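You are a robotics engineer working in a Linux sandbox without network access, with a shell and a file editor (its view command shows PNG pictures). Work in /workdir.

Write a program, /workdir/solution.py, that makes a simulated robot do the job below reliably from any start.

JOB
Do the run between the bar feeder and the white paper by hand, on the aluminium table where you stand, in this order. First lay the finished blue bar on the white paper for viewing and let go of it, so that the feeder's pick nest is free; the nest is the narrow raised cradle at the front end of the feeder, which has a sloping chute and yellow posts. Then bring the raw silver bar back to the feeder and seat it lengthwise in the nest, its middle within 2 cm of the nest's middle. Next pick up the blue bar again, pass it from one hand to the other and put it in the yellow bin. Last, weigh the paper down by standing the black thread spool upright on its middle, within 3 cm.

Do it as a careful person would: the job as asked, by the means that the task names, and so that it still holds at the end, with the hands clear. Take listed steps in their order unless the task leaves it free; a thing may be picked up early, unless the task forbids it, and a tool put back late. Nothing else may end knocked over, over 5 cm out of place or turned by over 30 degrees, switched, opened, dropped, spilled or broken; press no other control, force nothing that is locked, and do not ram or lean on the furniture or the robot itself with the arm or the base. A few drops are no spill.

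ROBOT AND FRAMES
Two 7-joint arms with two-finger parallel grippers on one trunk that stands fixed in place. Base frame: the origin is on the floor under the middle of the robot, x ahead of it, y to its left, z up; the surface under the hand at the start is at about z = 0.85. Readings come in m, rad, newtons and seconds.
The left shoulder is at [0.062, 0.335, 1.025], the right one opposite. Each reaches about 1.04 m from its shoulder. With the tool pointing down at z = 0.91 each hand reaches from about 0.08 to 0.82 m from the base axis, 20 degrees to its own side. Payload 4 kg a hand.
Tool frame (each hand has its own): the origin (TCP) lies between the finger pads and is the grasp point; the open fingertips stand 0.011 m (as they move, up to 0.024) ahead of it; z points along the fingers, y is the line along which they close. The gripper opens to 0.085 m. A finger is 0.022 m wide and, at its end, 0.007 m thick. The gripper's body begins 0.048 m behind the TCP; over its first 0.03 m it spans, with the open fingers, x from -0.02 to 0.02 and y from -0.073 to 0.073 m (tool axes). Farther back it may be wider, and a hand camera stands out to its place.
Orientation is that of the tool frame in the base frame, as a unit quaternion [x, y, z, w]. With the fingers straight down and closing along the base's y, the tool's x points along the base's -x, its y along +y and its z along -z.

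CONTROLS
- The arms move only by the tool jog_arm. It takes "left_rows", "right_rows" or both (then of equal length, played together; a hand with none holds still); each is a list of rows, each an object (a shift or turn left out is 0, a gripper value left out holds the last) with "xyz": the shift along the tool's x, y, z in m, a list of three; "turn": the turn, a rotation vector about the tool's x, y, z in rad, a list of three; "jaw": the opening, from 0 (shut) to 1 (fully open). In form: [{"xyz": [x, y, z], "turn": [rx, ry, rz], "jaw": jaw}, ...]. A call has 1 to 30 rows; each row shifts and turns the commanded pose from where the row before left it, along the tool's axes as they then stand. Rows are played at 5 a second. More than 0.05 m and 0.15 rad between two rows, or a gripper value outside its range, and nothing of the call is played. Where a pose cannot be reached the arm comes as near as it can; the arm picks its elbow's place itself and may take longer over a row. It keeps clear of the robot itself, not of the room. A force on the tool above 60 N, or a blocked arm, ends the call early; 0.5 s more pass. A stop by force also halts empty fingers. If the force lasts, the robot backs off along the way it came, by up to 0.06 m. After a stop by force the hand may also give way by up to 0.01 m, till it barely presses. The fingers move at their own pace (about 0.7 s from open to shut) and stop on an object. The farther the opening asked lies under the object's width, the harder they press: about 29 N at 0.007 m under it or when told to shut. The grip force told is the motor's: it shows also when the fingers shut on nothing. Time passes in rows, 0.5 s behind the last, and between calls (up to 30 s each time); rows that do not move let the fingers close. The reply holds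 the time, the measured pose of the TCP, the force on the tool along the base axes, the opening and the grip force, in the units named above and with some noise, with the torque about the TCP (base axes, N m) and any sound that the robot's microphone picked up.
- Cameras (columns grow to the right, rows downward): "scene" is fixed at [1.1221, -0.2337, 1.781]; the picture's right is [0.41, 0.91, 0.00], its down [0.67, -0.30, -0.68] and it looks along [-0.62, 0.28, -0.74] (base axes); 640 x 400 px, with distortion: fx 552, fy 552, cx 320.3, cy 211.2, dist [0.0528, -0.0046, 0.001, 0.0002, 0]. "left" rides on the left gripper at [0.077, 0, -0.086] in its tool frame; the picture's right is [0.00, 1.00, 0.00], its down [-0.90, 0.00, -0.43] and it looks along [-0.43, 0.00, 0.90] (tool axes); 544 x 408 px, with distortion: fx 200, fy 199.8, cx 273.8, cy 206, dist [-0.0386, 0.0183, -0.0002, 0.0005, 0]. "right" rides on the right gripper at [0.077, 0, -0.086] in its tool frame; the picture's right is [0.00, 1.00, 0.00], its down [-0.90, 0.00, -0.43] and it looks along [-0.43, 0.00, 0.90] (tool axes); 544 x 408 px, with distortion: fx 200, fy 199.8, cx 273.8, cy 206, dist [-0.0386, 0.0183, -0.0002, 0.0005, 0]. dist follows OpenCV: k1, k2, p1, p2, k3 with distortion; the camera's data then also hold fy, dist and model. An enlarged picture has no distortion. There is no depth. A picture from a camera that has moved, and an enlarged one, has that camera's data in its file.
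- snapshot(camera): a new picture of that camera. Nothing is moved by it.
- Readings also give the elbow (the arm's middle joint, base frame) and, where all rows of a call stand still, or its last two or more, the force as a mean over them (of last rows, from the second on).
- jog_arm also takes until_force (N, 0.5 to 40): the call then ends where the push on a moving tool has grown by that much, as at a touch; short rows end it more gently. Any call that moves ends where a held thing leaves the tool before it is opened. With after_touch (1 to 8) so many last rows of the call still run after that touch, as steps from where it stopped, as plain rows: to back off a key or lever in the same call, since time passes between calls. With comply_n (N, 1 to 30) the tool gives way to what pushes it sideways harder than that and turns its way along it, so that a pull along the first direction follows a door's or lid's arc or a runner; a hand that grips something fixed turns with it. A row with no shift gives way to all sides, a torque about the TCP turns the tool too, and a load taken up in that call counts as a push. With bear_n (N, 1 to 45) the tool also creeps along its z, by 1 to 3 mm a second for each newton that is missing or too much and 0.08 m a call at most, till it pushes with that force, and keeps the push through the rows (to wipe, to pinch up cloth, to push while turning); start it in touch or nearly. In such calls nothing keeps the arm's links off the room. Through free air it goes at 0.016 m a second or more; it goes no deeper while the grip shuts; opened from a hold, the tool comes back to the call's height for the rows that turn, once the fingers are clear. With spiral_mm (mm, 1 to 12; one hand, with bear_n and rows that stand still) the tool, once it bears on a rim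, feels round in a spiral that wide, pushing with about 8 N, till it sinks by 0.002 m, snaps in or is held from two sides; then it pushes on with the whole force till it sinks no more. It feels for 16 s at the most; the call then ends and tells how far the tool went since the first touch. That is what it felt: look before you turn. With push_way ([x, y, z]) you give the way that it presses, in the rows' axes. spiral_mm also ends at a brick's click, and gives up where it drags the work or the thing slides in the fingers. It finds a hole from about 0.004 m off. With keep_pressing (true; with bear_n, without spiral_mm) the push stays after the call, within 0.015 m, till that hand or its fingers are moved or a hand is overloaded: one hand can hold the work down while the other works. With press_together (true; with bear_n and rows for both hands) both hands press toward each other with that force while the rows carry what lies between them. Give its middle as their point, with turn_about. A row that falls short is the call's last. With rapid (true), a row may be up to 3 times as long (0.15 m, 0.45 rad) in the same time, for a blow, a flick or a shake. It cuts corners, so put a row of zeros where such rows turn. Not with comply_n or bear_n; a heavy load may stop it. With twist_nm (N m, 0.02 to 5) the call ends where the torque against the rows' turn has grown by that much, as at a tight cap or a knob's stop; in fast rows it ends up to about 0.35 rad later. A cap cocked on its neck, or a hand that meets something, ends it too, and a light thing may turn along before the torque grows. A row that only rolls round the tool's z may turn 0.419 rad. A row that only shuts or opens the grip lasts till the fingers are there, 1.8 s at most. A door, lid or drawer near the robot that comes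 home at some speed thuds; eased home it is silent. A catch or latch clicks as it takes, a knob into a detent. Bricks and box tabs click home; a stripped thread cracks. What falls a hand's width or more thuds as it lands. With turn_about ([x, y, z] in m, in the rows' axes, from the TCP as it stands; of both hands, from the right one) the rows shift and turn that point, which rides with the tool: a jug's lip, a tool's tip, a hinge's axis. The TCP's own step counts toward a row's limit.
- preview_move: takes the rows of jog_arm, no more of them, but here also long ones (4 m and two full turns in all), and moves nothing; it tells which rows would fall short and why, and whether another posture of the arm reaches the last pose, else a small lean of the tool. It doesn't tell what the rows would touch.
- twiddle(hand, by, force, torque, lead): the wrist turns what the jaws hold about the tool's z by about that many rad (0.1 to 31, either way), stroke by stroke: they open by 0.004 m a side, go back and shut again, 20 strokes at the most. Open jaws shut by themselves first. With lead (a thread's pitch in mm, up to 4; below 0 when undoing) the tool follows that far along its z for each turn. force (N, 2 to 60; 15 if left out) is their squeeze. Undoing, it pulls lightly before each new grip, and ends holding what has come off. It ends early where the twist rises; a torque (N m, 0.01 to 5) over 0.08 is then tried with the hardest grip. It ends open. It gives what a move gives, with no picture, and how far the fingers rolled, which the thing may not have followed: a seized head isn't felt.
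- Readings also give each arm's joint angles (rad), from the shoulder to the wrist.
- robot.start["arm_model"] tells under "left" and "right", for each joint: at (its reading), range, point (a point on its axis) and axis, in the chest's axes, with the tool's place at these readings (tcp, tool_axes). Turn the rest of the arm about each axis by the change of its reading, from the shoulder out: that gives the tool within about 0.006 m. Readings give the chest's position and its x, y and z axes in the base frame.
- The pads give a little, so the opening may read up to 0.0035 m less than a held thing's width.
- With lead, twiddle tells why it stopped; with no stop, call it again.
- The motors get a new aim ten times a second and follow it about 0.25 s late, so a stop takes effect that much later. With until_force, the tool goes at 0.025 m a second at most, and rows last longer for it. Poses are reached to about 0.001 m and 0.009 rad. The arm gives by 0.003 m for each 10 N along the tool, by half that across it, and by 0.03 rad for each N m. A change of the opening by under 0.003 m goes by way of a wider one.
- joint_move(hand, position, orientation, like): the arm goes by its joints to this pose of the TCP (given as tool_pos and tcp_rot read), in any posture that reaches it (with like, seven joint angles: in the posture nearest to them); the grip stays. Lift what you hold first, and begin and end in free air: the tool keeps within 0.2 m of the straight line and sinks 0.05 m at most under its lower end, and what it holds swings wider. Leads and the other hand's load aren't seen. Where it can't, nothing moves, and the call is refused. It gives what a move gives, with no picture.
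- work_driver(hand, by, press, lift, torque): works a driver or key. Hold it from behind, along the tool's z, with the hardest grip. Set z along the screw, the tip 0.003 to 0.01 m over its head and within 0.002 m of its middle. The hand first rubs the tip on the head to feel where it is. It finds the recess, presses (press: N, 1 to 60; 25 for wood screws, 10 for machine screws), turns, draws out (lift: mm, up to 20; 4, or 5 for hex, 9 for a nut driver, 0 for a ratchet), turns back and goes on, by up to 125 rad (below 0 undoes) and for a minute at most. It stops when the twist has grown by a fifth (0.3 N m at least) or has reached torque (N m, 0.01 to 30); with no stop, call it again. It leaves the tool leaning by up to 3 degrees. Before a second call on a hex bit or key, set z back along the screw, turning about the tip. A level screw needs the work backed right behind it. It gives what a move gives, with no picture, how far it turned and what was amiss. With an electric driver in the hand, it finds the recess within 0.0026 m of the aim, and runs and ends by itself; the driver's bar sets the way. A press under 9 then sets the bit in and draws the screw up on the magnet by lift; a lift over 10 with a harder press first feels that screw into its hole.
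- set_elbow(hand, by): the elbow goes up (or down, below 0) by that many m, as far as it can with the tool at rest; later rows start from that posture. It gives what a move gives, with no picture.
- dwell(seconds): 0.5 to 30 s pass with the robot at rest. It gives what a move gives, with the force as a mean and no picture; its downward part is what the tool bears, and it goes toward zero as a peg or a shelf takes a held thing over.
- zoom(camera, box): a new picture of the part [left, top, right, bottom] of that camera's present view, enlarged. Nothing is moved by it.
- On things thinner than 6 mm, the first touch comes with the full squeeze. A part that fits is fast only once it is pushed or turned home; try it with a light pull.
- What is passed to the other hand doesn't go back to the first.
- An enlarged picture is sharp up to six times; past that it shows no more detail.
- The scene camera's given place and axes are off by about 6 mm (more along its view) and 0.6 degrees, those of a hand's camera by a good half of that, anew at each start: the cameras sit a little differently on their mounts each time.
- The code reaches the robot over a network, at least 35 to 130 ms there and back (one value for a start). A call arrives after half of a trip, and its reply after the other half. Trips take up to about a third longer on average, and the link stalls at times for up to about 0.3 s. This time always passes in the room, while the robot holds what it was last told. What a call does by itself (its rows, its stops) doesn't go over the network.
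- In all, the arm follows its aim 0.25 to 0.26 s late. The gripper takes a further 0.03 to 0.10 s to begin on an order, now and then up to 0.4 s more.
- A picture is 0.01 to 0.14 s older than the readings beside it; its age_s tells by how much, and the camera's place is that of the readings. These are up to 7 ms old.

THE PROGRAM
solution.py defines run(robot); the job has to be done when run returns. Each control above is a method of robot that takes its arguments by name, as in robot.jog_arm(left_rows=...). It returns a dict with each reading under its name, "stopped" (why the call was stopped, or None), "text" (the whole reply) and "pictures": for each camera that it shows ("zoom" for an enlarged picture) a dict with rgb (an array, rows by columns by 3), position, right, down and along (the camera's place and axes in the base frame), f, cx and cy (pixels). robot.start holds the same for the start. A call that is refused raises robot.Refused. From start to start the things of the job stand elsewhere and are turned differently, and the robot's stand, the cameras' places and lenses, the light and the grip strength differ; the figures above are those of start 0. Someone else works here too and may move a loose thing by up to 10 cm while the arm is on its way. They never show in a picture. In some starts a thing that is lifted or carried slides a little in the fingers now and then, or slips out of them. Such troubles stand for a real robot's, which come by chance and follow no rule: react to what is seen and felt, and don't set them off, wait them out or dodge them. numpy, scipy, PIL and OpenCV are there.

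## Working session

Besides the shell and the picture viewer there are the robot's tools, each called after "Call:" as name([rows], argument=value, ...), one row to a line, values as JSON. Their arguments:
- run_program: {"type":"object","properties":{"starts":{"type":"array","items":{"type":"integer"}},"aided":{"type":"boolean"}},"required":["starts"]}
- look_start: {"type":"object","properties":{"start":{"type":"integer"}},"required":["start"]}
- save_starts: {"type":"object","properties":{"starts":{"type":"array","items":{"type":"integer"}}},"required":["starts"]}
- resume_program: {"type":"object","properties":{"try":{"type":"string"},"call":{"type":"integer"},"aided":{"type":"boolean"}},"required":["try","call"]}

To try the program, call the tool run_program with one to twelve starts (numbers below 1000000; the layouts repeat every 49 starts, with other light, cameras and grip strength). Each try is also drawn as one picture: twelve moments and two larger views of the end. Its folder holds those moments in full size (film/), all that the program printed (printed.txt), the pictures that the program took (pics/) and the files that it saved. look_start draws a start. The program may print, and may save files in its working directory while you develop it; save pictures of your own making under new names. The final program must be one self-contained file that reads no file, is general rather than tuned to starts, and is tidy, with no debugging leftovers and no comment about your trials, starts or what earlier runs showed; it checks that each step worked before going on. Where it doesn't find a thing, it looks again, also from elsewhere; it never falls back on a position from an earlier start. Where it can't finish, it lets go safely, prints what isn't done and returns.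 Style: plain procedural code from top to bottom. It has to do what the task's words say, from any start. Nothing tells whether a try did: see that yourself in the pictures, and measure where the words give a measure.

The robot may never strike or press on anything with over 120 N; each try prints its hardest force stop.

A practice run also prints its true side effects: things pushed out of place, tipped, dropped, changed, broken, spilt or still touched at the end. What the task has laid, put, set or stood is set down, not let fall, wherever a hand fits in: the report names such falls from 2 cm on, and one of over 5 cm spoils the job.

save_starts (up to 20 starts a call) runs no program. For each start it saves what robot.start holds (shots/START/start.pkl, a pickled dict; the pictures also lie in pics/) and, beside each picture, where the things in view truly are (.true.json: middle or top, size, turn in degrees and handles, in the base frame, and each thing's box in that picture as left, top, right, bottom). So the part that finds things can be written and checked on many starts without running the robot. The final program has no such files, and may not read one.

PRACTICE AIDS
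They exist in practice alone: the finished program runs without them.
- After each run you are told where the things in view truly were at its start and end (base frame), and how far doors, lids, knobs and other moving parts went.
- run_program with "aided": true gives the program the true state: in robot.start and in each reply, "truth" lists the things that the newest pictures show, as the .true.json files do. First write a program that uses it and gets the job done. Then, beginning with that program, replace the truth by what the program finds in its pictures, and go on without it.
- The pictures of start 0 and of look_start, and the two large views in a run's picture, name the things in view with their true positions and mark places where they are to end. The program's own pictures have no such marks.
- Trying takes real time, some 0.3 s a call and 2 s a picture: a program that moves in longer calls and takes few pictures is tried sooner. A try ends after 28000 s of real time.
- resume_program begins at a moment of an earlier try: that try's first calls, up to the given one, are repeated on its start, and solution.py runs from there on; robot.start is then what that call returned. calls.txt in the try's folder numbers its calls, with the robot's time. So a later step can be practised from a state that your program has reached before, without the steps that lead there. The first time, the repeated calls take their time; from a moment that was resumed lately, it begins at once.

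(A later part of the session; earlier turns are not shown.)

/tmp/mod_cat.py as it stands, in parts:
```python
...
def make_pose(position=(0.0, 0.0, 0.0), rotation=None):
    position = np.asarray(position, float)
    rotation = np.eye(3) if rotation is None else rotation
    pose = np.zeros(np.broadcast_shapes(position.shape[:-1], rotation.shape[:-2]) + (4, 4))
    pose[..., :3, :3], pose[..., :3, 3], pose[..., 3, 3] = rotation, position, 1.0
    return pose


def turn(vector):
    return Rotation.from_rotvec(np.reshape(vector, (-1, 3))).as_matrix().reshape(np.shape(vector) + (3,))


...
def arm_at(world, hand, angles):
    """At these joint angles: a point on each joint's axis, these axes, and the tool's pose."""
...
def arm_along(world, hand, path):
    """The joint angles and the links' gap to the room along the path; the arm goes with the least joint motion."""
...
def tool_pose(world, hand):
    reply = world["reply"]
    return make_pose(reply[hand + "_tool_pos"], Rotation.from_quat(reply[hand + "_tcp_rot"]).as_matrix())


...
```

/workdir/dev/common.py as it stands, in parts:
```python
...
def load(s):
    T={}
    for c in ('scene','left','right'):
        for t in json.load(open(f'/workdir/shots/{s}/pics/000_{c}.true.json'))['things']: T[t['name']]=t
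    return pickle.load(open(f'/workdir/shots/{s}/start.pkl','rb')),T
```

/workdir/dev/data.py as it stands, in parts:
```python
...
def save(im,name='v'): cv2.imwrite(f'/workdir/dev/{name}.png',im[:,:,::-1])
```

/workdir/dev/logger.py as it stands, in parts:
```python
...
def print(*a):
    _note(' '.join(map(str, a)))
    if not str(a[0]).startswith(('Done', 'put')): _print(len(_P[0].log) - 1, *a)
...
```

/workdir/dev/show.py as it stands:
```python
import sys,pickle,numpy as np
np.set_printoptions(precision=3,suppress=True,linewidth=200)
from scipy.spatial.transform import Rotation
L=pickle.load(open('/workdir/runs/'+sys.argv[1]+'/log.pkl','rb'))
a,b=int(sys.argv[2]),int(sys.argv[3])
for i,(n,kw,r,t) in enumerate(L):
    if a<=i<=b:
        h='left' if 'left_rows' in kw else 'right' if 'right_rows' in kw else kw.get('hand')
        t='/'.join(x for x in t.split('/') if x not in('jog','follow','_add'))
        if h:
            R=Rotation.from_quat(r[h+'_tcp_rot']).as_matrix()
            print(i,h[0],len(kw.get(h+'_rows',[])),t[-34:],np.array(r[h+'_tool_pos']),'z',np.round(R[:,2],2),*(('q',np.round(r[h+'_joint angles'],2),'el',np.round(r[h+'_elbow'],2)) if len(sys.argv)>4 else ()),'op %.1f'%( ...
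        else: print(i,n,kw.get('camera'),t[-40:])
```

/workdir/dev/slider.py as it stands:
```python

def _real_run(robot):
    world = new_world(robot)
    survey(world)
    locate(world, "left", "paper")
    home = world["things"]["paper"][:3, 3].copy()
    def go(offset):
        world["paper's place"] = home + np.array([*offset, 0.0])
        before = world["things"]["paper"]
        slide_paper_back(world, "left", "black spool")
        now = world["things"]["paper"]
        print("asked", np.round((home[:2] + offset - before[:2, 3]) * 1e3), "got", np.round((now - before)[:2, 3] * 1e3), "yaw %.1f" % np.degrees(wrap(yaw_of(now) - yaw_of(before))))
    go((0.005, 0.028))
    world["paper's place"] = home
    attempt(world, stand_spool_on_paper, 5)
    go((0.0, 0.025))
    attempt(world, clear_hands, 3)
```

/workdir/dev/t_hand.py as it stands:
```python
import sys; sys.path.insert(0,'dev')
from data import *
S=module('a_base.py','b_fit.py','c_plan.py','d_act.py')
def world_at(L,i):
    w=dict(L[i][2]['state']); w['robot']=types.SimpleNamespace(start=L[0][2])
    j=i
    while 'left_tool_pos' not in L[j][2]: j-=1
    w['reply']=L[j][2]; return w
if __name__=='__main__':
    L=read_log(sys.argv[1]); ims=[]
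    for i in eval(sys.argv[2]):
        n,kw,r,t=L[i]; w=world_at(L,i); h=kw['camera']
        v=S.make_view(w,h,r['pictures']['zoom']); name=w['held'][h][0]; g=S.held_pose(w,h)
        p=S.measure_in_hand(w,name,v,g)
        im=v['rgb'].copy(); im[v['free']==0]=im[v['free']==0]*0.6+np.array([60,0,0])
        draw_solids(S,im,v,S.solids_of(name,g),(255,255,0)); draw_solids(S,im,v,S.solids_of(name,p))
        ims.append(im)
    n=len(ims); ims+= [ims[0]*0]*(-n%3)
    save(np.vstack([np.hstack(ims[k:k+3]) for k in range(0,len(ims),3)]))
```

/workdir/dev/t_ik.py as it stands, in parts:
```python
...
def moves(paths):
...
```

```bash
cd /workdir && cat runs/019_start16/events.txt | cut -c1-130 | tail -38; python3 dev/show.py 019_start16 28 112 q | grep -v "zoom\|snapshot" | cut -c1-200 | sed 's/_real_run//' | awk '{print}' | head -64
```

```text
19 measure bin x1 err [-2  1  0] sc 0.59
21 measure bin x1 err [-2  1  0] sc 0.58
26 measure feeder x2 err [-1  0  0] sc 0.45
30 measure raw bar x2 None sc 0.20
36 measure raw bar x2 err [-3  0  0] sc 0.46
40 measure paper x2 err [-2  0  0] sc 0.56
44 measure black spool x2 err [ 0 -1  0] sc 0.56
47 STOP row 14 (left hand) touch
54 measure paper x2 err [-1  2  0] sc 0.62
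54 asked [ 5. 28.] got [ 5. 30.] yaw -0.2
58 measure paper x2 err [-1  2  0] sc 0.65
62 measure black spool x2 err [ -3   2 -10] sc 0.65
66 measure black spool x2 err [-1  1  0] sc 0.65
69 STOP row 15 (left hand) touch
76 measure paper x2 err [-1  2  0] sc 0.58
76 pick black spool by left for paper: p-22 a5.4 h-0.9 op 85 in [0. 0. 1.] out [0. 0. 1.]
78 STOP row 17 (left hand): the arm was blocked (upper arm on something outside)
79 Trouble: the left arm was stopped: stopped in row 17 (left hand): the arm was blocked (upper arm on something outside); the com
83 measure paper x2 err [0 2 0] sc 0.60
83 pick black spool by left for paper: p-22 a5.4 h-0.9 op 85 in [0. 0. 1.] out [0. 0. 1.]
85 STOP row 11 (left hand): the arm was blocked (upper arm on something outside)
86 Trouble: the left arm was stopped: stopped in row 11 (left hand): the arm was blocked (upper arm on something outside); the com
90 measure paper x2 err [0 2 0] sc 0.62
90 pick black spool by left for paper: p-22 a5.4 h-0.9 op 85 in [0. 0. 1.] out [0. 0. 1.]
92 STOP row 10 (left hand): the arm was blocked (upper arm on something outside)
93 Trouble: the left arm was stopped: stopped in row 10 (left hand): the arm was blocked (upper arm on something outside); the com
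97 measure paper x2 err [1 2 0] sc 0.59
97 pick black spool by left for paper: p-22 a5.4 h-0.9 op 85 in [0. 0. 1.] out [0. 0. 1.]
99 STOP row 14 (left hand): the arm was blocked (upper arm on something outside)
100 Trouble: the left arm was stopped: stopped in row 14 (left hand): the arm was blocked (upper arm on something outside); the co
104 measure paper x2 err [0 3 0] sc 0.61
104 pick black spool by left for paper: p-22 a5.4 h-0.9 op 85 in [0. 0. 1.] out [0. 0. 1.]
106 STOP row 10 (left hand): the arm was blocked (upper arm on something outside)
107 Trouble: the left arm was stopped: stopped in row 10 (left hand): the arm was blocked (upper arm on something outside); the co
111 measure black spool x2 err [-1  1  0] sc 0.61
114 STOP row 14 (left hand) touch
121 measure paper x2 err [-1  2  0] sc 0.62
121 asked [-1. 24.] got [-2. 24.] yaw 0.8
29 l 11 /survey/locate/look_closely/travel [0.281 0.044 0.988] z [ 0.32  0.13 -0.94] q [ 1.5   0.18  0.34  1.93  0.33  1.05 -2.13] el [0.07 0.25 1.44] op 85.1 F [ 1. -0. -0.] 
33 l 11 /survey/locate/look_closely/travel [0.31  0.001 0.988] z [ 0.23  0.25 -0.94] q [ 1.32  0.39  0.24  1.63  0.24  1.27 -1.15] el [0.1  0.17 1.41] op 85.1 F [0. 0. 0.] 
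35 l 11 /survey/locate/look_closely/travel [0.273 0.022 0.988] z [ 0.32  0.1  -0.94] q [ 1.55  0.21  0.36  1.9   0.31  1.04 -2.11] el [0.07 0.24 1.44] op 85.1 F [0. 0. 0.] 
37 l 11 eal_run/locate/look_closely/travel [ 0.551 -0.123  1.097] z [ 0.34 -0.03 -0.94] q [ 0.96  0.72  0.3   0.71  0.02  1.45 -1.1 ] el [0.23 0.11 1.34] op 85.1 F [-0.  1. -0.] 
39 l 5 eal_run/locate/look_closely/travel [ 0.458 -0.13   1.036] z [ 0.64 -0.06 -0.77] q [ 1.47  0.51  0.52  1.51  0.43  0.81 -1.64] el [0.09 0.12 1.39] op 85.1 F [-0.  0.  0.] 
41 l 26 er_back/locate/look_closely/travel [0.336 0.33  1.064] z [ 0.15  0.09 -0.98] q [ 0.55 -0.21  0.34  1.99  0.2   1.22 -1.66] el [-0.01  0.38  1.44] op 85.1 F [ 1.  0. -0.] 
43 l 9 er_back/locate/look_closely/travel [0.384 0.196 1.049] z [ 0.01  0.5  -0.87] q [ 0.78  0.33  0.08  1.58  0.37  1.58 -1.89] el [0.16 0.24 1.42] op 85.1 F [1. 0. 1.] 
45 l 2 un/go/slide_paper_back/set_opening [0.384 0.196 1.049] z [ 0.01  0.5  -0.87] q [ 0.78  0.33  0.08  1.58  0.37  1.58 -1.89] el [0.16 0.24 1.42] op 0.0 F [ 0. -0.  1.] 
46 l 23 eal_run/go/slide_paper_back/travel [ 0.66  -0.094  0.898] z [ 0.21 -0.15 -0.97] q [ 0.49  1.   -0.37  0.8   0.35  1.12 -0.14] el [0.38 0.17 1.25] op 0.0 F [0. 1. 0.] 
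47 l 19 un/go/slide_paper_back/creep/creep [ 0.66  -0.095  0.877] z [ 0.21 -0.15 -0.97] q [ 0.49  1.02 -0.36  0.83  0.35  1.07 -0.15] el [0.38 0.17 1.25] op 0.0 F [1. 1. 0.] STOP
48 l 17 /go/slide_paper_back [ 0.664 -0.068  0.877] z [ 0.21 -0.16 -0.97] q [ 0.44  0.98 -0.37  0.91  0.35  1.03 -0.12] el [0.38 0.19 1.26] op 0.0 F [ 0. -1.  4.] 
49 l 9 de_paper_back/withdraw/creep/creep [ 0.664 -0.067  0.904] z [ 0.21 -0.15 -0.97] q [ 0.44  0.96 -0.37  0.87  0.34  1.1  -0.11] el [0.37 0.19 1.27] op 0.0 F [1. 0. 0.] 
50 l 2 un/go/slide_paper_back/set_opening [ 0.664 -0.067  0.904] z [ 0.21 -0.15 -0.97] q [ 0.44  0.96 -0.37  0.87  0.34  1.1  -0.11] el [0.38 0.19 1.27] op 85.2 F [0. 0. 0.] 
51 l 8 er_back/locate/look_closely/travel [ 0.555 -0.063  1.097] z [ 0.34 -0.03 -0.94] q [ 0.65  0.6  -0.28  0.95  0.4   1.36 -0.36] el [0.25 0.19 1.37] op 85.2 F [-0. -0. -0.] 
53 l 5 er_back/locate/look_closely/travel [ 0.465 -0.067  1.036] z [ 0.64 -0.07 -0.77] q [ 1.07  0.37  0.    1.68  0.8   0.83 -1.  ] el [0.14 0.2  1.42] op 85.2 F [-0.  0. -1.] 
55 l 7 r/bring/locate/look_closely/travel [ 0.636 -0.044  1.101] z [ 0.29 -0.19 -0.94] q [ 0.42  0.73 -0.46  0.73  0.36  1.38 -0.14] el [0.32 0.23 1.34] op 85.2 F [1. 0. 0.] 
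57 l 7 r/bring/locate/look_closely/travel [ 0.467 -0.037  1.036] z [ 0.64 -0.04 -0.77] q [ 1.08  0.33  0.06  1.74  0.78  0.81 -1.01] el [0.13 0.21 1.42] op 85.2 F [ 0.  0. -0.] 
59 l 20 er_back/locate/look_closely/travel [0.289 0.388 1.053] z [ 0.3  -0.17 -0.94] q [-0.11 -0.35  0.37  2.15 -0.18  1.13  0.63] el [-0.08  0.32  1.42] op 85.2 F [0. 1. 0.] 
61 l 18 er_back/locate/look_closely/travel [0.366 0.244 1.06 ] z [ 0.25  0.43 -0.87] q [ 0.65  0.06 -0.12  1.89  0.52  1.36 -1.1 ] el [0.08 0.32 1.45] op 85.2 F [ 0.  0. -0.] 
63 l 17 er_back/locate/look_closely/travel [0.365 0.394 1.041] z [ 0.28 -0.19 -0.94] q [-0.16 -0.12  0.32  2.05 -0.3   1.06  1.2 ] el [0.01 0.33 1.44] op 85.2 F [ 0. -0.  0.] 
65 l 14 er_back/locate/look_closely/travel [0.431 0.22  1.049] z [ 0.28  0.41 -0.87] q [ 0.3   0.23 -0.49  1.76  0.64  1.34 -1.08] el [0.15 0.31 1.43] op 85.2 F [ 1. -0.  0.] 
67 l 2 bring/slide_paper_back/set_opening [0.431 0.22  1.049] z [ 0.28  0.41 -0.87] q [ 0.3   0.23 -0.49  1.76  0.64  1.34 -1.08] el [0.15 0.31 1.43] op 0.0 F [-0.  0. -0.] 
68 l 13 aper/bring/slide_paper_back/travel [ 0.667 -0.064  0.899] z [ 0.22 -0.14 -0.97] q [ 0.34  1.03 -0.69  0.86  0.66  1.16 -0.29] el [0.4  0.22 1.24] op 0.0 F [-1. -0.  0.] 
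69 l 20 bring/slide_paper_back/creep/creep [ 0.664 -0.065  0.877] z [ 0.22 -0.14 -0.97] q [ 0.34  1.04 -0.67  0.9   0.67  1.11 -0.31] el [0.4  0.21 1.24] op 0.0 F [1. 1. 1.] STOP
70 l 18 ol_on_paper/bring/slide_paper_back [ 0.659 -0.094  0.877] z [ 0.22 -0.14 -0.96] q [ 0.4   1.06 -0.66  0.84  0.67  1.12 -0.33] el [0.4  0.19 1.23] op 0.0 F [-1.  0.  3.] 
71 l 9 de_paper_back/withdraw/creep/creep [ 0.659 -0.095  0.903] z [ 0.22 -0.14 -0.97] q [ 0.41  1.04 -0.66  0.79  0.65  1.19 -0.3 ] el [0.39 0.19 1.24] op 0.0 F [ 1. -0.  0.] 
72 l 2 bring/slide_paper_back/set_opening [ 0.659 -0.095  0.903] z [ 0.22 -0.14 -0.97] q [ 0.41  1.04 -0.66  0.79  0.65  1.19 -0.3 ] el [0.39 0.19 1.24] op 85.3 F [ 0. -0.  0.] 
73 l 8 er_back/locate/look_closely/travel [ 0.634 -0.045  1.104] z [ 0.28 -0.19 -0.94] q [ 0.34  0.78 -0.73  0.71  0.57  1.43 -0.22] el [0.34 0.24 1.33] op 85.3 F [0. 0. 0.] 
75 l 7 er_back/locate/look_closely/travel [ 0.469 -0.036  1.034] z [ 0.64 -0.04 -0.77] q [ 0.85  0.34 -0.25  1.74  0.92  0.87 -1.12] el [0.16 0.23 1.42] op 85.3 F [ 0. -0. -1.] 
77 l 2 ol_on_paper/bring/pick/set_opening [ 0.469 -0.037  1.034] z [ 0.64 -0.04 -0.77] q [ 0.84  0.35 -0.25  1.74  0.92  0.87 -1.12] el [0.16 0.23 1.42] op 85.3 F [-1.  1. -0.] 
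78 l 18 d_spool_on_paper/bring/pick/travel [0.502 0.275 0.992] z [ 0.16 -0.33 -0.93] q [-0.81  0.46 -0.97  1.75  0.06  0.92  1.14] el [0.18 0.47 1.4 ] op 85.3 F [-0.  1. -0.] STOP
79 l 1 d_spool_on_paper/bring/pick/travel [0.502 0.275 0.992] z [ 0.16 -0.33 -0.93] q [-0.81  0.46 -0.97  1.75  0.06  0.92  1.14] el [0.18 0.47 1.4 ] op 85.3 F [-1.  0. -1.] 
80 l 10 r/bring/locate/look_closely/travel [0.609 0.009 1.095] z [ 0.14 -0.31 -0.94] q [ 0.13  0.69 -0.71  0.9   0.27  1.36  0.49] el [0.32 0.3  1.35] op 85.3 F [ 0.  0. -1.] 
82 l 9 r/bring/locate/look_closely/travel [ 0.48  -0.041  1.047] z [ 0.64 -0.06 -0.77] q [ 0.82  0.34 -0.26  1.7   0.89  0.87 -0.58] el [0.16 0.23 1.42] op 85.3 F [-1. -0. -1.] 
84 l 2 ol_on_paper/bring/pick/set_opening [ 0.481 -0.041  1.047] z [ 0.64 -0.06 -0.77] q [ 0.81  0.34 -0.26  1.7   0.89  0.87 -0.58] el [0.16 0.23 1.42] op 85.3 F [ 1. -0.  0.] 
85 l 11 d_spool_on_paper/bring/pick/travel [0.506 0.276 0.99 ] z [ 0.17 -0.34 -0.93] q [-0.8   0.46 -0.96  1.75  0.04  0.91  1.2 ] el [0.18 0.46 1.4 ] op 85.3 F [0. 1. 0.] STOP
86 l 1 d_spool_on_paper/bring/pick/travel [0.506 0.276 0.99 ] z [ 0.17 -0.34 -0.93] q [-0.8   0.46 -0.96  1.75  0.04  0.91  1.2 ] el [0.18 0.46 1.4 ] op 85.3 F [-0. -0. -0.] 
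87 l 10 r/bring/locate/look_closely/travel [0.61  0.009 1.094] z [ 0.14 -0.31 -0.94] q [ 0.14  0.69 -0.68  0.9   0.25  1.36  0.5 ] el [0.32 0.3  1.35] op 85.3 F [ 0.  1. -0.] 
89 l 9 r/bring/locate/look_closely/travel [ 0.482 -0.041  1.048] z [ 0.64 -0.06 -0.77] q [ 0.83  0.34 -0.23  1.7   0.87  0.86 -0.57] el [0.16 0.23 1.43] op 85.3 F [-0.  0. -0.] 
91 l 2 ol_on_paper/bring/pick/set_opening [ 0.482 -0.041  1.048] z [ 0.64 -0.06 -0.77] q [ 0.83  0.34 -0.23  1.7   0.87  0.86 -0.56] el [0.16 0.23 1.42] op 85.3 F [ 0.  1. -1.] 
92 l 11 d_spool_on_paper/bring/pick/travel [0.505 0.266 0.991] z [ 0.18 -0.33 -0.93] q [-0.81  0.45 -1.    1.78  0.08  0.88  1.13] el [0.18 0.47 1.4 ] op 85.3 F [ 1.  0. -1.] STOP
93 l 1 d_spool_on_paper/bring/pick/travel [0.505 0.265 0.991] z [ 0.18 -0.33 -0.93] q [-0.81  0.46 -1.    1.78  0.08  0.88  1.13] el [0.18 0.47 1.4 ] op 85.3 F [ 0. -0.  0.] 
94 l 10 r/bring/locate/look_closely/travel [0.611 0.009 1.093] z [ 0.14 -0.31 -0.94] q [ 0.13  0.7  -0.71  0.9   0.27  1.36  0.48] el [0.32 0.3  1.35] op 85.3 F [-0. -0.  0.] 
96 l 9 r/bring/locate/look_closely/travel [ 0.482 -0.041  1.048] z [ 0.64 -0.06 -0.77] q [ 0.8   0.34 -0.28  1.69  0.89  0.87 -0.58] el [0.16 0.23 1.42] op 85.3 F [-0. -0.  0.] 
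98 l 2 ol_on_paper/bring/pick/set_opening [ 0.482 -0.042  1.048] z [ 0.64 -0.06 -0.77] q [ 0.8   0.34 -0.28  1.69  0.89  0.87 -0.58] el [0.16 0.23 1.42] op 85.3 F [ 1. -1. -0.] 
99 l 14 d_spool_on_paper/bring/pick/travel [0.505 0.287 0.99 ] z [ 0.15 -0.35 -0.93] q [-0.79  0.46 -0.9   1.73  0.    0.95  1.27] el [0.18 0.47 1.41] op 85.3 F [ 0. -0.  0.] STOP
100 l 1 d_spool_on_paper/bring/pick/travel [0.505 0.287 0.99 ] z [ 0.14 -0.35 -0.93] q [-0.79  0.46 -0.9   1.73  0.    0.95  1.27] el [0.18 0.47 1.41] op 85.3 F [-0.  0. -0.] 
101 l 10 r/bring/locate/look_closely/travel [0.61  0.008 1.094] z [ 0.14 -0.31 -0.94] q [ 0.15  0.68 -0.64  0.9   0.22  1.36  0.51] el [0.32 0.29 1.35] op 85.3 F [-0. -0. -1.] 
103 l 9 r/bring/locate/look_closely/travel [ 0.483 -0.04   1.048] z [ 0.64 -0.06 -0.77] q [ 0.85  0.34 -0.2   1.7   0.86  0.85 -0.56] el [0.16 0.23 1.42] op 85.3 F [ 0.  0. -1.] 
105 l 2 ol_on_paper/bring/pick/set_opening [ 0.483 -0.04   1.048] z [ 0.64 -0.06 -0.77] q [ 0.85  0.34 -0.2   1.7   0.86  0.85 -0.56] el [0.16 0.23 1.42] op 85.3 F [ 0.  0. -0.] 
106 l 11 d_spool_on_paper/bring/pick/travel [0.508 0.271 0.991] z [ 0.17 -0.34 -0.93] q [-0.83  0.48 -1.02  1.75  0.1   0.91  1.14] el [0.18 0.48 1.4 ] op 85.3 F [-0. -1.  0.] STOP
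107 l 1 d_spool_on_paper/bring/pick/travel [0.508 0.272 0.991] z [ 0.17 -0.34 -0.93] q [-0.82  0.48 -1.02  1.75  0.1   0.91  1.14] el [0.18 0.48 1.4 ] op 85.3 F [ 0.  0. -1.] 
108 l 25 er_back/locate/look_closely/travel [0.368 0.394 1.049] z [ 0.28 -0.2  -0.94] q [-0.7  -0.1  -0.16  2.01 -0.37  1.11  1.27] el [0.02 0.31 1.44] op 85.3 F [-0.  1.  0.] 
110 l 16 er_back/locate/look_closely/travel [0.434 0.22  1.06 ] z [ 0.28  0.41 -0.87] q [ 0.73  0.19  0.05  1.74  0.53  1.31 -0.95] el [0.12 0.28 1.44] op 85.3 F [ 0.  0. -0.] 
112 l 2 un/go/slide_paper_back/set_opening [0.434 0.22  1.06 ] z [ 0.28  0.42 -0.87] q [ 0.73  0.19  0.05  1.74  0.53  1.31 -0.95] el [0.12 0.28 1.44] op 0.3 F [-1.  1.  0.] 
```

View /workdir/runs/019_start16/film.png

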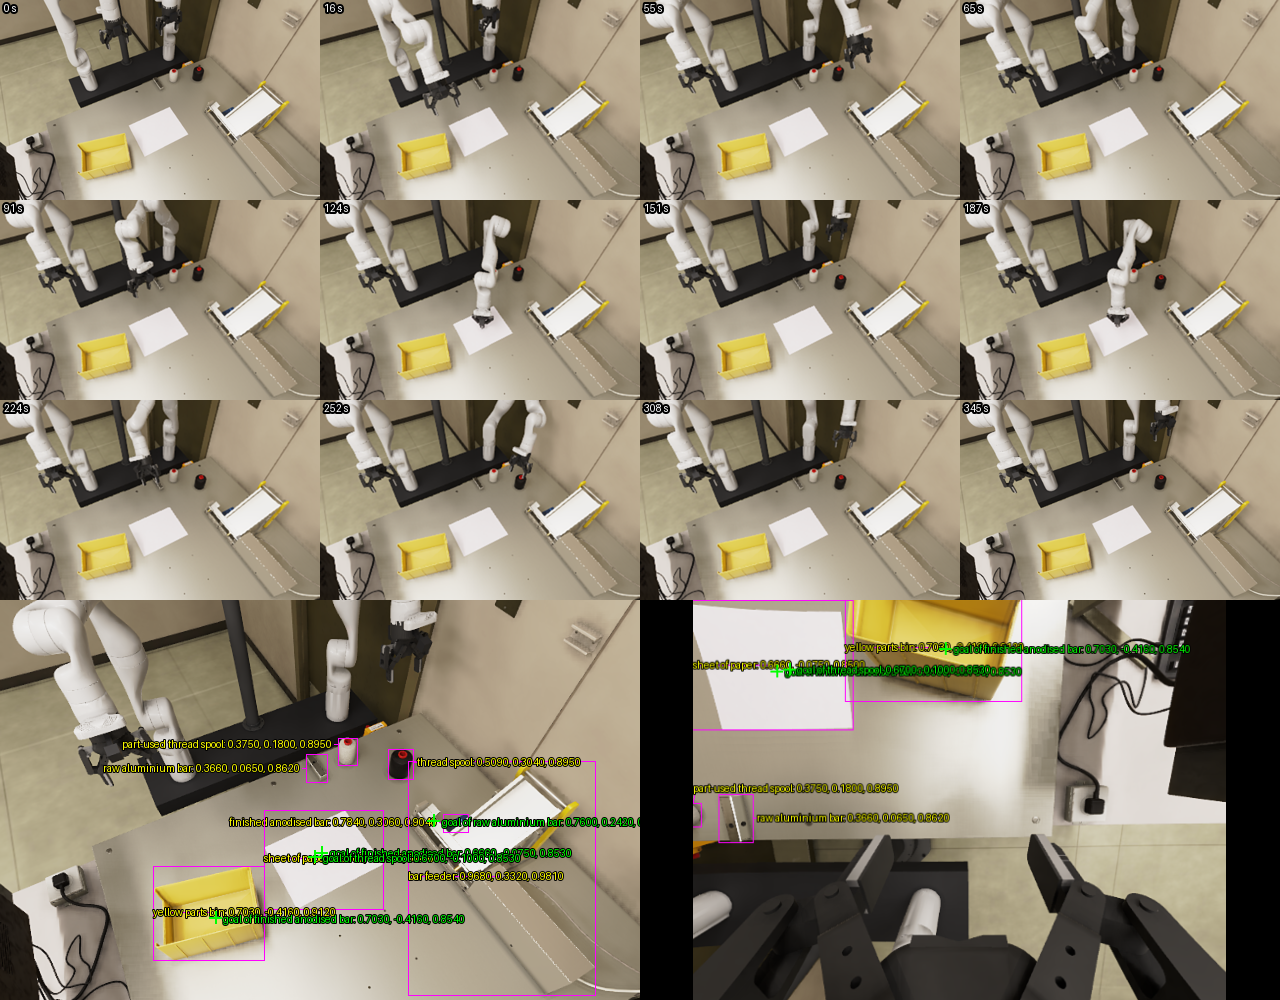

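```bash
cd /workdir && cat > dev/t_elb.py <<'EOF'
import sys;sys.path.insert(0,'/workdir/dev')
from t_hand import *
np.set_printoptions(precision=2,suppress=True,linewidth=200)
L=pickle.load(open('/workdir/runs/'+sys.argv[1]+'/log.pkl','rb'))
for i in eval(sys.argv[2]):
    n,kw,r,t=L[i];w=world_at(L,i-1);w.update(L[i][2]['state']);h='left' if 'left_rows' in kw else 'right'
    P=S.tool_pose(w,h);path=[]
    for row in kw[h+'_rows']:
        P=P@S.make_pose(row.get('xyz',[0,0,0]),S.turn(np.array(row.get('turn',[0,0,0.]))));path.append(P)
    q,g=S.arm_along(w,h,np.array(path))
    print(i,'wall',w['things']['feeder'][1,3]+.311,'actual',np.array(r[h+'_joint angles']),np.array(r[h+'_elbow']),r['stopped'] and r['stopped'][:20])
    for k in range(0,len(q),2): print('  ',k,q[k],S.arm_at(w,h,q[k])[0][3],'gap %.0f'%(g[k]*1e3),path[min(k,len(path)-1)][:3,3],path[min(k,len(path)-1)][:3,2])
print(L[0][2]['arm_model']['left']['range'])
EOF
OMP_NUM_THREADS=1 python3 dev/t_elb.py 019_start16 '[78,85]'; cat dev/t_ik.py
```

```text
78 wall 0.5483686539481742 actual [-0.81  0.46 -0.97  1.75  0.06  0.93  1.14] [0.18 0.47 1.4 ] stopped in row 17 (l
   0 [ 0.84  0.35 -0.25  1.74  0.92  0.87 -1.11] [0.16 0.23 1.42] gap 40 [ 0.46 -0.04  1.04] [ 0.64 -0.04 -0.77]
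   2 [ 0.85  0.28 -0.28  1.7   0.85  0.96 -1.05] [0.14 0.25 1.43] gap 40 [ 0.45 -0.04  1.08] [ 0.64 -0.04 -0.77]
   4 [ 0.82  0.25 -0.29  1.71  0.81  0.95 -0.98] [0.13 0.26 1.43] gap 40 [0.45 0.   1.07] [ 0.59 -0.08 -0.8 ]
   6 [ 0.62  0.16 -0.3   1.82  0.63  0.78 -0.62] [0.12 0.3  1.44] gap 40 [0.46 0.06 1.05] [ 0.51 -0.13 -0.85]
   8 [ 0.38  0.11 -0.3   1.89  0.34  0.67 -0.11] [0.1  0.32 1.44] gap 40 [0.47 0.11 1.04] [ 0.43 -0.18 -0.89]
   10 [ 0.15  0.1  -0.29  1.91 -0.01  0.66  0.48] [0.1  0.33 1.44] gap 40 [0.48 0.16 1.02] [ 0.34 -0.23 -0.91]
   12 [-0.06  0.15 -0.27  1.9  -0.24  0.75  0.98] [0.12 0.34 1.44] gap 40 [0.49 0.21 1.01] [ 0.25 -0.28 -0.92]
   14 [-0.23  0.24 -0.25  1.83 -0.34  0.89  1.34] [0.15 0.36 1.43] gap 40 [0.5  0.27 0.99] [ 0.16 -0.33 -0.93]
   16 [-0.37  0.35 -0.24  1.73 -0.36  1.03  1.61] [0.19 0.39 1.42] gap 40 [0.51 0.31 0.98] [ 0.1  -0.37 -0.92]
   18 [-0.38  0.38 -0.24  1.7  -0.35  1.06  1.65] [0.2  0.39 1.42] gap 40 [0.51 0.31 0.98] [ 0.1  -0.37 -0.92]
85 wall 0.5483686539481742 actual [-0.8   0.46 -0.95  1.75  0.04  0.91  1.2 ] [0.18 0.46 1.4 ] stopped in row 11 (l
   0 [ 0.81  0.34 -0.26  1.7   0.89  0.87 -0.58] [0.16 0.23 1.42] gap 40 [ 0.48 -0.03  1.04] [ 0.62 -0.08 -0.78]
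   2 [ 0.62  0.24 -0.29  1.82  0.73  0.71 -0.34] [0.14 0.28 1.43] gap 40 [0.49 0.05 1.03] [ 0.51 -0.15 -0.85]
   4 [ 0.22  0.17 -0.39  1.9   0.29  0.57  0.31] [0.13 0.32 1.44] gap 40 [0.49 0.13 1.01] [ 0.38 -0.22 -0.9 ]
   6 [-0.19  0.19 -0.48  1.9  -0.15  0.67  1.01] [0.13 0.35 1.44] gap 40 [0.5  0.21 1.  ] [ 0.26 -0.29 -0.92]
   8 [-0.44  0.3  -0.48  1.81 -0.27  0.88  1.4 ] [0.17 0.39 1.43] gap 40 [0.51 0.29 0.98] [ 0.13 -0.36 -0.93]
   10 [-0.54  0.41 -0.45  1.69 -0.25  1.04  1.55] [0.2  0.42 1.41] gap 40 [0.51 0.31 0.98] [ 0.1  -0.37 -0.92]
[[-3.05433, 3.05433], [-2.19911, 2.19911], [-3.05433, 3.05433], [0.03491, 2.53073], [-3.05433, 3.05433], [-2.04204, 2.04204], [-3.05433, 3.05433]]
import sys,pickle,numpy as np,glob
np.set_printoptions(precision=3,suppress=True,linewidth=200)
from scipy.spatial.transform import Rotation as Ro
def rot(A,a):
    K=np.array([[0,-A[2],A[1]],[A[2],0,-A[0]],[-A[1],A[0],0]]);return np.eye(3)+np.sin(a)*K+(1-np.cos(a))*K@K
def fk(m,q,chest=np.array([0,0,1.0248])):
    R=np.eye(3);p=np.zeros(3);pts=[];axs=[]
    for P,A,at,a in zip(m['point'],m['axis'],m['at'],q):
        P=R@P+p;A=R@A;A/=np.linalg.norm(A);pts.append(P);axs.append(A)
        T=rot(A,a-at);R=T@R;p=T@(p-P)+P
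    return np.array(pts)+chest,np.array(axs),R@m['tcp']+p+chest,R@np.array(m['tool_axes']).T
def jac(m,q):
    P,A,t,R=fk(m,q); return np.vstack([np.cross(A,t-P).T,A.T]),t,R,P
def swivel(P):
    s,e,w=P[1],P[3],P[5];u=(w-s)/np.linalg.norm(w-s);up=np.array([0,0,1])-u*u[2];up/=np.linalg.norm(up)
    return np.degrees(np.arctan2((e-s)@np.cross(up,u),(e-s)@up))
def moves(paths):
    out=[]
    for path in paths:
        L=pickle.load(open(path+'/log.pkl','rb'));last=L[0][2];M=last['arm_model']
        for i,(n,kw,r,t) in enumerate(L):
            if n=='jog_arm' and not r['stopped']:
                for h in('left','right'):
                    if h+'_rows' in kw:
                        q0=np.array(last[h+'_joint angles']);q1=np.array(r[h+'_joint angles'])
                        if np.abs(q1-q0).max()>0.15: out.append((path,i,h,M[h],q0,q1,kw[h+'_rows']))
            if 'left_tool_pos' in r: last=r
    return out
def sim(m,q,rows,W=np.ones(7),k=0,rest=np.zeros(7),sub=2):
    q=q.copy();_,p,R,_=jac(m,q)
    for row in rows:
        for s in range(sub):
            pg=p+R@np.array(row.get('xyz',[0,0,0]))*(s+1)/sub;Rg=R@Ro.from_rotvec(np.array(row.get('turn',[0,0,0]))*(s+1)/sub).as_matrix()
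            for it in range(2):
                J,t,Rt,_=jac(m,q);e=np.r_[pg-t,Ro.from_matrix(Rg@Rt.T).as_rotvec()]
                Jp=(J/W).T@np.linalg.inv((J/W)@J.T+1e-5*np.eye(6))
                q+=Jp@e+(np.eye(7)-Jp@J)@(k*(rest-q))
        p,R=pg,Rg
    return q
if __name__=='__main__':
    for path,i,h,m,q0,q1,rows in moves(['runs/007_start0']):
        q=sim(m,q0,rows)
        print(i,h[0],len(rows),'swivel %.0f -> %.0f  model %.0f'%(swivel(fk(m,q0)[0]),swivel(fk(m,q1)[0]),swivel(fk(m,q)[0])),np.round(q1,2),np.round(q-q1,2))
```

```bash
cd /workdir && cat > dev/t_elb2.py <<'EOF'
import sys;sys.path.insert(0,'/workdir/dev')
from t_hand import *
np.set_printoptions(precision=2,suppress=True,linewidth=200)
out=[]
for f in sorted(glob.glob('/workdir/runs/01[0169]_*/log.pkl')+glob.glob('/workdir/runs/018_*/log.pkl')):
    L=pickle.load(open(f,'rb'));M=L[0][2]['arm_model'];last=L[0][2]
    for i,(n,kw,r,t) in enumerate(L):
        if n=='jog_arm':
            h='left' if 'left_rows' in kw else 'right'
            q0=np.array(last[h+'_joint angles']);q1=np.array(r[h+'_joint angles'])
            F=r['state']['things'].get('feeder')
            if np.abs(q1-q0).max()>.1: out.append(dict(run=f.split('/')[-2],i=i,h=h,m=M[h],q0=q0,q1=q1,rows=kw[h+'_rows'],stopped=r['stopped'],dt=r['time']-last['time'],wall=None if F is None else F[1,3]+.311,el=np.array(r[h+'_elbow']),chest=(r['chest position'],r['chest axes']),tool=(last[h+'_tool_pos'],last[h+'_tcp_rot'])))
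        if 'left_tool_pos' in r: last=r
pickle.dump(out,open('/workdir/dev/moves.pkl','wb'));print(len(out))
res=[]
for m in out:
    if m['stopped']: continue
    w={'robot':types.SimpleNamespace(start={'arm_model':{m['h']:m['m']}}),'reply':{'chest position':m['chest'][0],'chest axes':m['chest'][1],m['h']+'_joint angles':m['q0']},'things':{}}
    P=S.arm_at(w,m['h'],m['q0'])[2];path=[]
    for row in m['rows']:
        P=P@S.make_pose(row.get('xyz',[0,0,0]),S.turn(np.array(row.get('turn',[0,0,0.]))));path.append(P)
    q,g=S.arm_along(w,m['h'],np.array(path))
    e=S.arm_at(w,m['h'],m['q1'])[0][3]-S.arm_at(w,m['h'],q[-1])[0][3]
    res.append((np.linalg.norm(e),m,q,e))
E=np.array([r[0] for r in res]);print(np.percentile(E,[50,75,90,95,99,100])*1e3)
for e,m,q,v in sorted(res,key=lambda r:-r[0])[:22]:
    print(m['run'],m['i'],m['h'][0],len(m['rows']),v,m['q0'],'>',m['q1'],'mod',q[-1][[0,2]],'q6min %.2f q2min %.2f'%(np.abs(q[:,5]).min(),np.abs(q[:,1]).min()))
print('nearest wall')
for m in sorted([m for m in out if m['wall'] and m['h']=='left'],key=lambda m:m['wall']-m['el'][1])[:16]: print(m['run'],m['i'],'%.0f'%((m['wall']-m['el'][1])*1e3),m['el'],m['q1'][:3],bool(m['stopped']))
EOF
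OMP_NUM_THREADS=1 python3 dev/t_elb2.py
```

```text
3972
[  1.78   2.91   4.45   5.83  19.03 181.81]
010_start11 213 l 26 [ 0.07 -0.11 -0.13] [ 0.25  1.08 -0.05  0.46  0.04  1.6   0.47] > [ 0.26  1.18 -0.04  0.02  0.04  1.94  0.48] mod [-0.03  0.13] q6min 0.95 q2min 0.36
011_start3 210 r 4 [-0.03  0.03  0.1 ] [-0.11  1.18  0.12  0.06 -0.24  1.41  0.26] > [-0.07  1.1   0.3   0.35 -0.42  1.21  0.32] mod [-0.13  0.13] q6min 1.41 q2min 1.18
010_start15 218 l 14 [ 0.01 -0.08 -0.01] [-0.78  0.06  0.56  1.82 -0.39  1.34  0.96] > [-1.27 -0.27 -1.06  2.09  0.26  0.9  -1.13] mod [-0.66 -0.66] q6min 0.90 q2min 0.03
016_start36 39 l 16 [-0.01  0.06  0.  ] [ 1.77  0.09  0.63  2.09  0.8   0.91 -2.17] > [-0.14  0.5  -0.04  1.24 -0.08  1.26 -0.28] mod [0.14 0.44] q6min 0.53 q2min 0.09
011_start28 358 l 30 [-0.02  0.03  0.05] [-0.19  1.33 -1.41  0.97  0.5   1.03  1.08] > [ 1.37  0.91 -0.2   0.72  1.03  1.21 -1.33] mod [ 1.33 -0.16] q6min 0.60 q2min 0.54
010_start14 210 l 14 [-0.02 -0.05 -0.01] [-0.34  0.18  0.16  1.81 -0.59  0.93  1.3 ] > [ 0.85  0.48  0.65  1.41  0.24  1.22 -0.54] mod [0.6  0.23] q6min 0.82 q2min 0.15
016_start32 133 l 6 [0.01 0.05 0.  ] [ 0.96  0.55  0.45  1.25  0.26  1.58 -1.1 ] > [ 0.34  0.36  0.01  1.7   0.39  0.85 -1.08] mod [0.65 0.44] q6min 0.80 q2min 0.37
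011_start28 189 r 11 [-0.   -0.05  0.  ] [ 1.13  0.09  0.36  2.1   0.56  0.66 -0.33] > [-0.04  0.44  0.01  1.58 -0.57  1.2   1.4 ] mod [0.21 0.38] q6min 0.59 q2min 0.07
011_start33 121 l 14 [-0.03  0.03 -0.  ] [ 0.46  0.73 -0.09  0.58  0.06  1.66 -0.01] > [ 0.1  -0.2   0.77  2.11 -0.42  1.02  1.86] mod [-0.36  0.39] q6min 0.97 q2min 0.02
016_start1 144 l 12 [-0.02 -0.03  0.  ] [-0.74  0.14 -0.6   1.89 -0.42  0.81  0.63] > [ 0.64  0.47  0.09  1.33  0.5   1.31 -0.72] mod [ 0.45 -0.22] q6min 0.70 q2min 0.14
011_start38 155 l 13 [-0.01  0.03 -0.  ] [ 0.68  0.55 -0.18  1.03  0.35  1.33 -0.83] > [ 0.42 -0.15  0.83  2.12 -0.43  0.9   1.29] mod [-0.18  0.32] q6min 0.80 q2min 0.01
011_start39 221 l 6 [ 0.02  0.02 -0.01] [ 0.96  0.43 -0.12  1.64  0.88  0.84 -1.08] > [ 0.18  0.55 -0.66  1.37  0.51  0.84 -0.34] mod [ 0.32 -0.41] q6min 0.70 q2min 0.40
016_start32 167 l 9 [-0.03 -0.01  0.  ] [ 0.23  0.65 -0.45  0.92  0.07  1.33  0.58] > [ 1.27  0.33  0.25  1.84  0.78  0.7  -0.62] mod [ 1.03 -0.07] q6min 0.72 q2min 0.31
016_start16 223 l 15 [-0.01 -0.03 -0.02] [-0.3   0.21  0.03  2.   -0.5   0.92  1.69] > [ 0.93  0.96  0.66  0.78 -0.33  1.19 -0.52] mod [0.85 0.39] q6min 0.69 q2min 0.21
010_start20 193 l 17 [-0.02  0.03 -0.  ] [ 0.44  0.26 -0.28  1.67  0.61  1.34 -0.99] > [-0.27 -0.23  0.31  2.1  -0.28  1.13  1.26] mod [-0.62  0.04] q6min 0.87 q2min 0.03
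019_start16 75 l 7 [-0.03 -0.01  0.  ] [ 0.34  0.78 -0.73  0.71  0.57  1.43 -0.22] > [ 0.85  0.34 -0.25  1.74  0.92  0.87 -1.12] mod [ 0.66 -0.52] q6min 0.92 q2min 0.37
010_start27 322 l 12 [-0.01  0.03 -0.  ] [ 0.24  0.28 -0.41  1.66  0.65  1.35 -1.  ] > [ 0.18 -0.19  0.53  2.15 -0.43  0.9   0.77] mod [-0.22  0.21] q6min 0.84 q2min 0.03
016_start32 145 l 11 [-0.02 -0.02  0.01] [-0.93  0.14 -0.66  1.92 -0.43  0.8   0.67] > [ 0.34  0.45 -0.3   1.44  0.67  1.35 -0.91] mod [ 0.2  -0.52] q6min 0.75 q2min 0.12
019_start16 57 l 7 [-0.02 -0.01  0.  ] [ 0.42  0.73 -0.46  0.73  0.36  1.38 -0.14] > [ 1.08  0.33  0.06  1.74  0.78  0.81 -1.01] mod [ 0.87 -0.22] q6min 0.83 q2min 0.33
016_start32 128 l 12 [-0.    0.03 -0.  ] [ 1.04  0.44 -0.1   1.61  0.86  0.89 -1.51] > [ 0.73 -0.15  0.88  2.1  -0.38  0.82  0.64] mod [0.3  0.52] q6min 0.49 q2min 0.02
011_start34 62 l 13 [-0.02 -0.02 -0.01] [ 0.65  0.74  0.21  0.67 -0.18  1.39  0.12] > [ 1.45  0.5   0.72  1.88  0.13  0.52 -0.96] mod [1.35 0.57] q6min 0.53 q2min 0.30
010_start7 281 l 15 [-0.01  0.02 -0.  ] [ 0.59  0.58 -0.38  1.    0.48  1.36 -0.9 ] > [ 0.07 -0.14  0.7   2.11 -0.47  0.96  1.37] mod [-0.39  0.29] q6min 0.80 q2min 0.02
nearest wall
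019_start16 106 72 [0.18 0.48 1.4 ] [-0.83  0.48 -1.02] True
010_start22 333 76 [0.25 0.47 1.37] [-0.61  0.61 -0.77] False
019_start16 78 80 [0.18 0.47 1.4 ] [-0.81  0.46 -0.97] True
010_start22 335 82 [0.23 0.46 1.38] [-0.62  0.55 -0.79] False
019_start16 99 82 [0.18 0.47 1.41] [-0.79  0.46 -0.9 ] True
019_start16 92 83 [0.18 0.47 1.4 ] [-0.81  0.45 -1.  ] True
016_start32 153 85 [0.3  0.46 1.35] [-0.49  0.7  -0.57] False
019_start16 85 86 [0.18 0.46 1.4 ] [-0.8   0.46 -0.95] True
011_start3 104 87 [0.3  0.41 1.36] [-0.28  0.65 -0.68] False
010_start22 327 88 [0.23 0.46 1.39] [-0.62  0.54 -0.81] False
011_start3 115 89 [0.3  0.41 1.36] [-0.29  0.65 -0.7 ] False
010_start22 456 89 [0.25 0.46 1.38] [-0.56  0.59 -0.69] False
016_start10 154 91 [0.28 0.41 1.37] [-0.3   0.6  -0.53] False
010_start22 458 92 [0.23 0.45 1.39] [-0.57  0.54 -0.71] False
016_start10 300 92 [0.44 0.41 1.19] [-0.17  1.17 -0.91] False
016_start10 145 93 [0.28 0.41 1.37] [-0.3   0.6  -0.53] False
```

```bash
cd /workdir && cat > dev/t_elb3.py <<'EOF'
import sys;sys.path.insert(0,'/workdir/dev')
from t_hand import *
np.set_printoptions(precision=2,suppress=True,linewidth=200)
out=pickle.load(open('/workdir/dev/moves.pkl','rb'));res=[]
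for m in out:
    if m['stopped']: continue
    w={'robot':types.SimpleNamespace(start={'arm_model':{m['h']:m['m']}}),'reply':{'chest position':m['chest'][0],'chest axes':m['chest'][1],m['h']+'_joint angles':m['q0']},'things':{}}
    P=S.arm_at(w,m['h'],m['q0'])[2];path=[]
    for row in m['rows']:
        P=P@S.make_pose(row.get('xyz',[0,0,0]),S.turn(np.array(row.get('turn',[0,0,0.]))));path.append(P)
    q,g=S.arm_along(w,m['h'],np.array(path))
    e=S.arm_at(w,m['h'],m['q1'])[0][3]-S.arm_at(w,m['h'],q[-1])[0][3]
    if q[:,3].min()<.15: continue
    res.append((np.linalg.norm(e),np.abs(np.diff(q,axis=0)).max(),np.abs(q[:,5]).min(),np.abs(q[:,1]).min(),m['dt']-.2*len(m['rows']),len(m['rows'])))
R=np.array(res);np.save('/workdir/dev/elb.npy',R)
for name,col,edges in(('step',1,[0,.1,.13,.16,.18,.2,.22,.24,.26,.3,.35,.5,3]),('q6min',2,[0,.5,.6,.7,.8,.9,1,1.2,3]),('q2min',3,[0,.05,.1,.2,.3,.5,3])):
    print(name)
    for a,b in zip(edges,edges[1:]):
        s=R[(R[:,col]>=a)&(R[:,col]<b)]
        if len(s): print('  %.2f-%.2f n=%4d err mm p50/p90/max'%(a,b,len(s)),np.percentile(s[:,0],[50,90,100])*1e3)
EOF
OMP_NUM_THREADS=1 python3 dev/t_elb3.py
```

```text
step
  0.00-0.10 n=2163 err mm p50/p90/max [ 1.52  3.73 17.68]
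  0.10-0.13 n= 653 err mm p50/p90/max [ 1.91  4.08 10.09]
  0.13-0.16 n= 380 err mm p50/p90/max [1.89 4.6  8.95]
  0.16-0.18 n= 174 err mm p50/p90/max [ 2.01  4.61 57.05]
  0.18-0.20 n= 150 err mm p50/p90/max [ 2.23  4.63 10.15]
  0.20-0.22 n= 110 err mm p50/p90/max [ 2.64  7.03 47.91]
  0.22-0.24 n= 106 err mm p50/p90/max [ 2.7  17.23 79.49]
  0.24-0.26 n=  65 err mm p50/p90/max [ 3.61 14.13 31.52]
  0.26-0.30 n=  78 err mm p50/p90/max [ 3.64 24.55 37.57]
  0.30-0.35 n=  39 err mm p50/p90/max [ 7.78 20.41 37.12]
  0.35-0.50 n=  12 err mm p50/p90/max [ 6.5  44.56 57.46]
q6min
  0.00-0.50 n= 196 err mm p50/p90/max [ 1.69  4.37 27.03]
  0.50-0.60 n= 136 err mm p50/p90/max [ 1.87  4.61 57.46]
  0.60-0.70 n= 183 err mm p50/p90/max [ 2.3   6.07 35.11]
  0.70-0.80 n= 298 err mm p50/p90/max [ 2.06  7.57 37.12]
  0.80-0.90 n= 523 err mm p50/p90/max [ 1.89  5.25 49.5 ]
  0.90-1.00 n= 633 err mm p50/p90/max [ 1.34  3.54 79.49]
  1.00-1.20 n=1111 err mm p50/p90/max [ 1.87  4.22 23.05]
  1.20-3.00 n= 850 err mm p50/p90/max [ 1.77  4.2  12.77]
q2min
  0.00-0.05 n= 617 err mm p50/p90/max [ 2.19  6.41 79.49]
  0.05-0.10 n=  84 err mm p50/p90/max [ 1.8   9.51 57.46]
  0.10-0.20 n= 158 err mm p50/p90/max [ 1.56  4.35 49.5 ]
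  0.20-0.30 n= 334 err mm p50/p90/max [ 1.74  4.37 32.87]
  0.30-0.50 n=1004 err mm p50/p90/max [ 1.71  3.92 47.91]
  0.50-3.00 n=1733 err mm p50/p90/max [ 1.74  4.   57.05]
```

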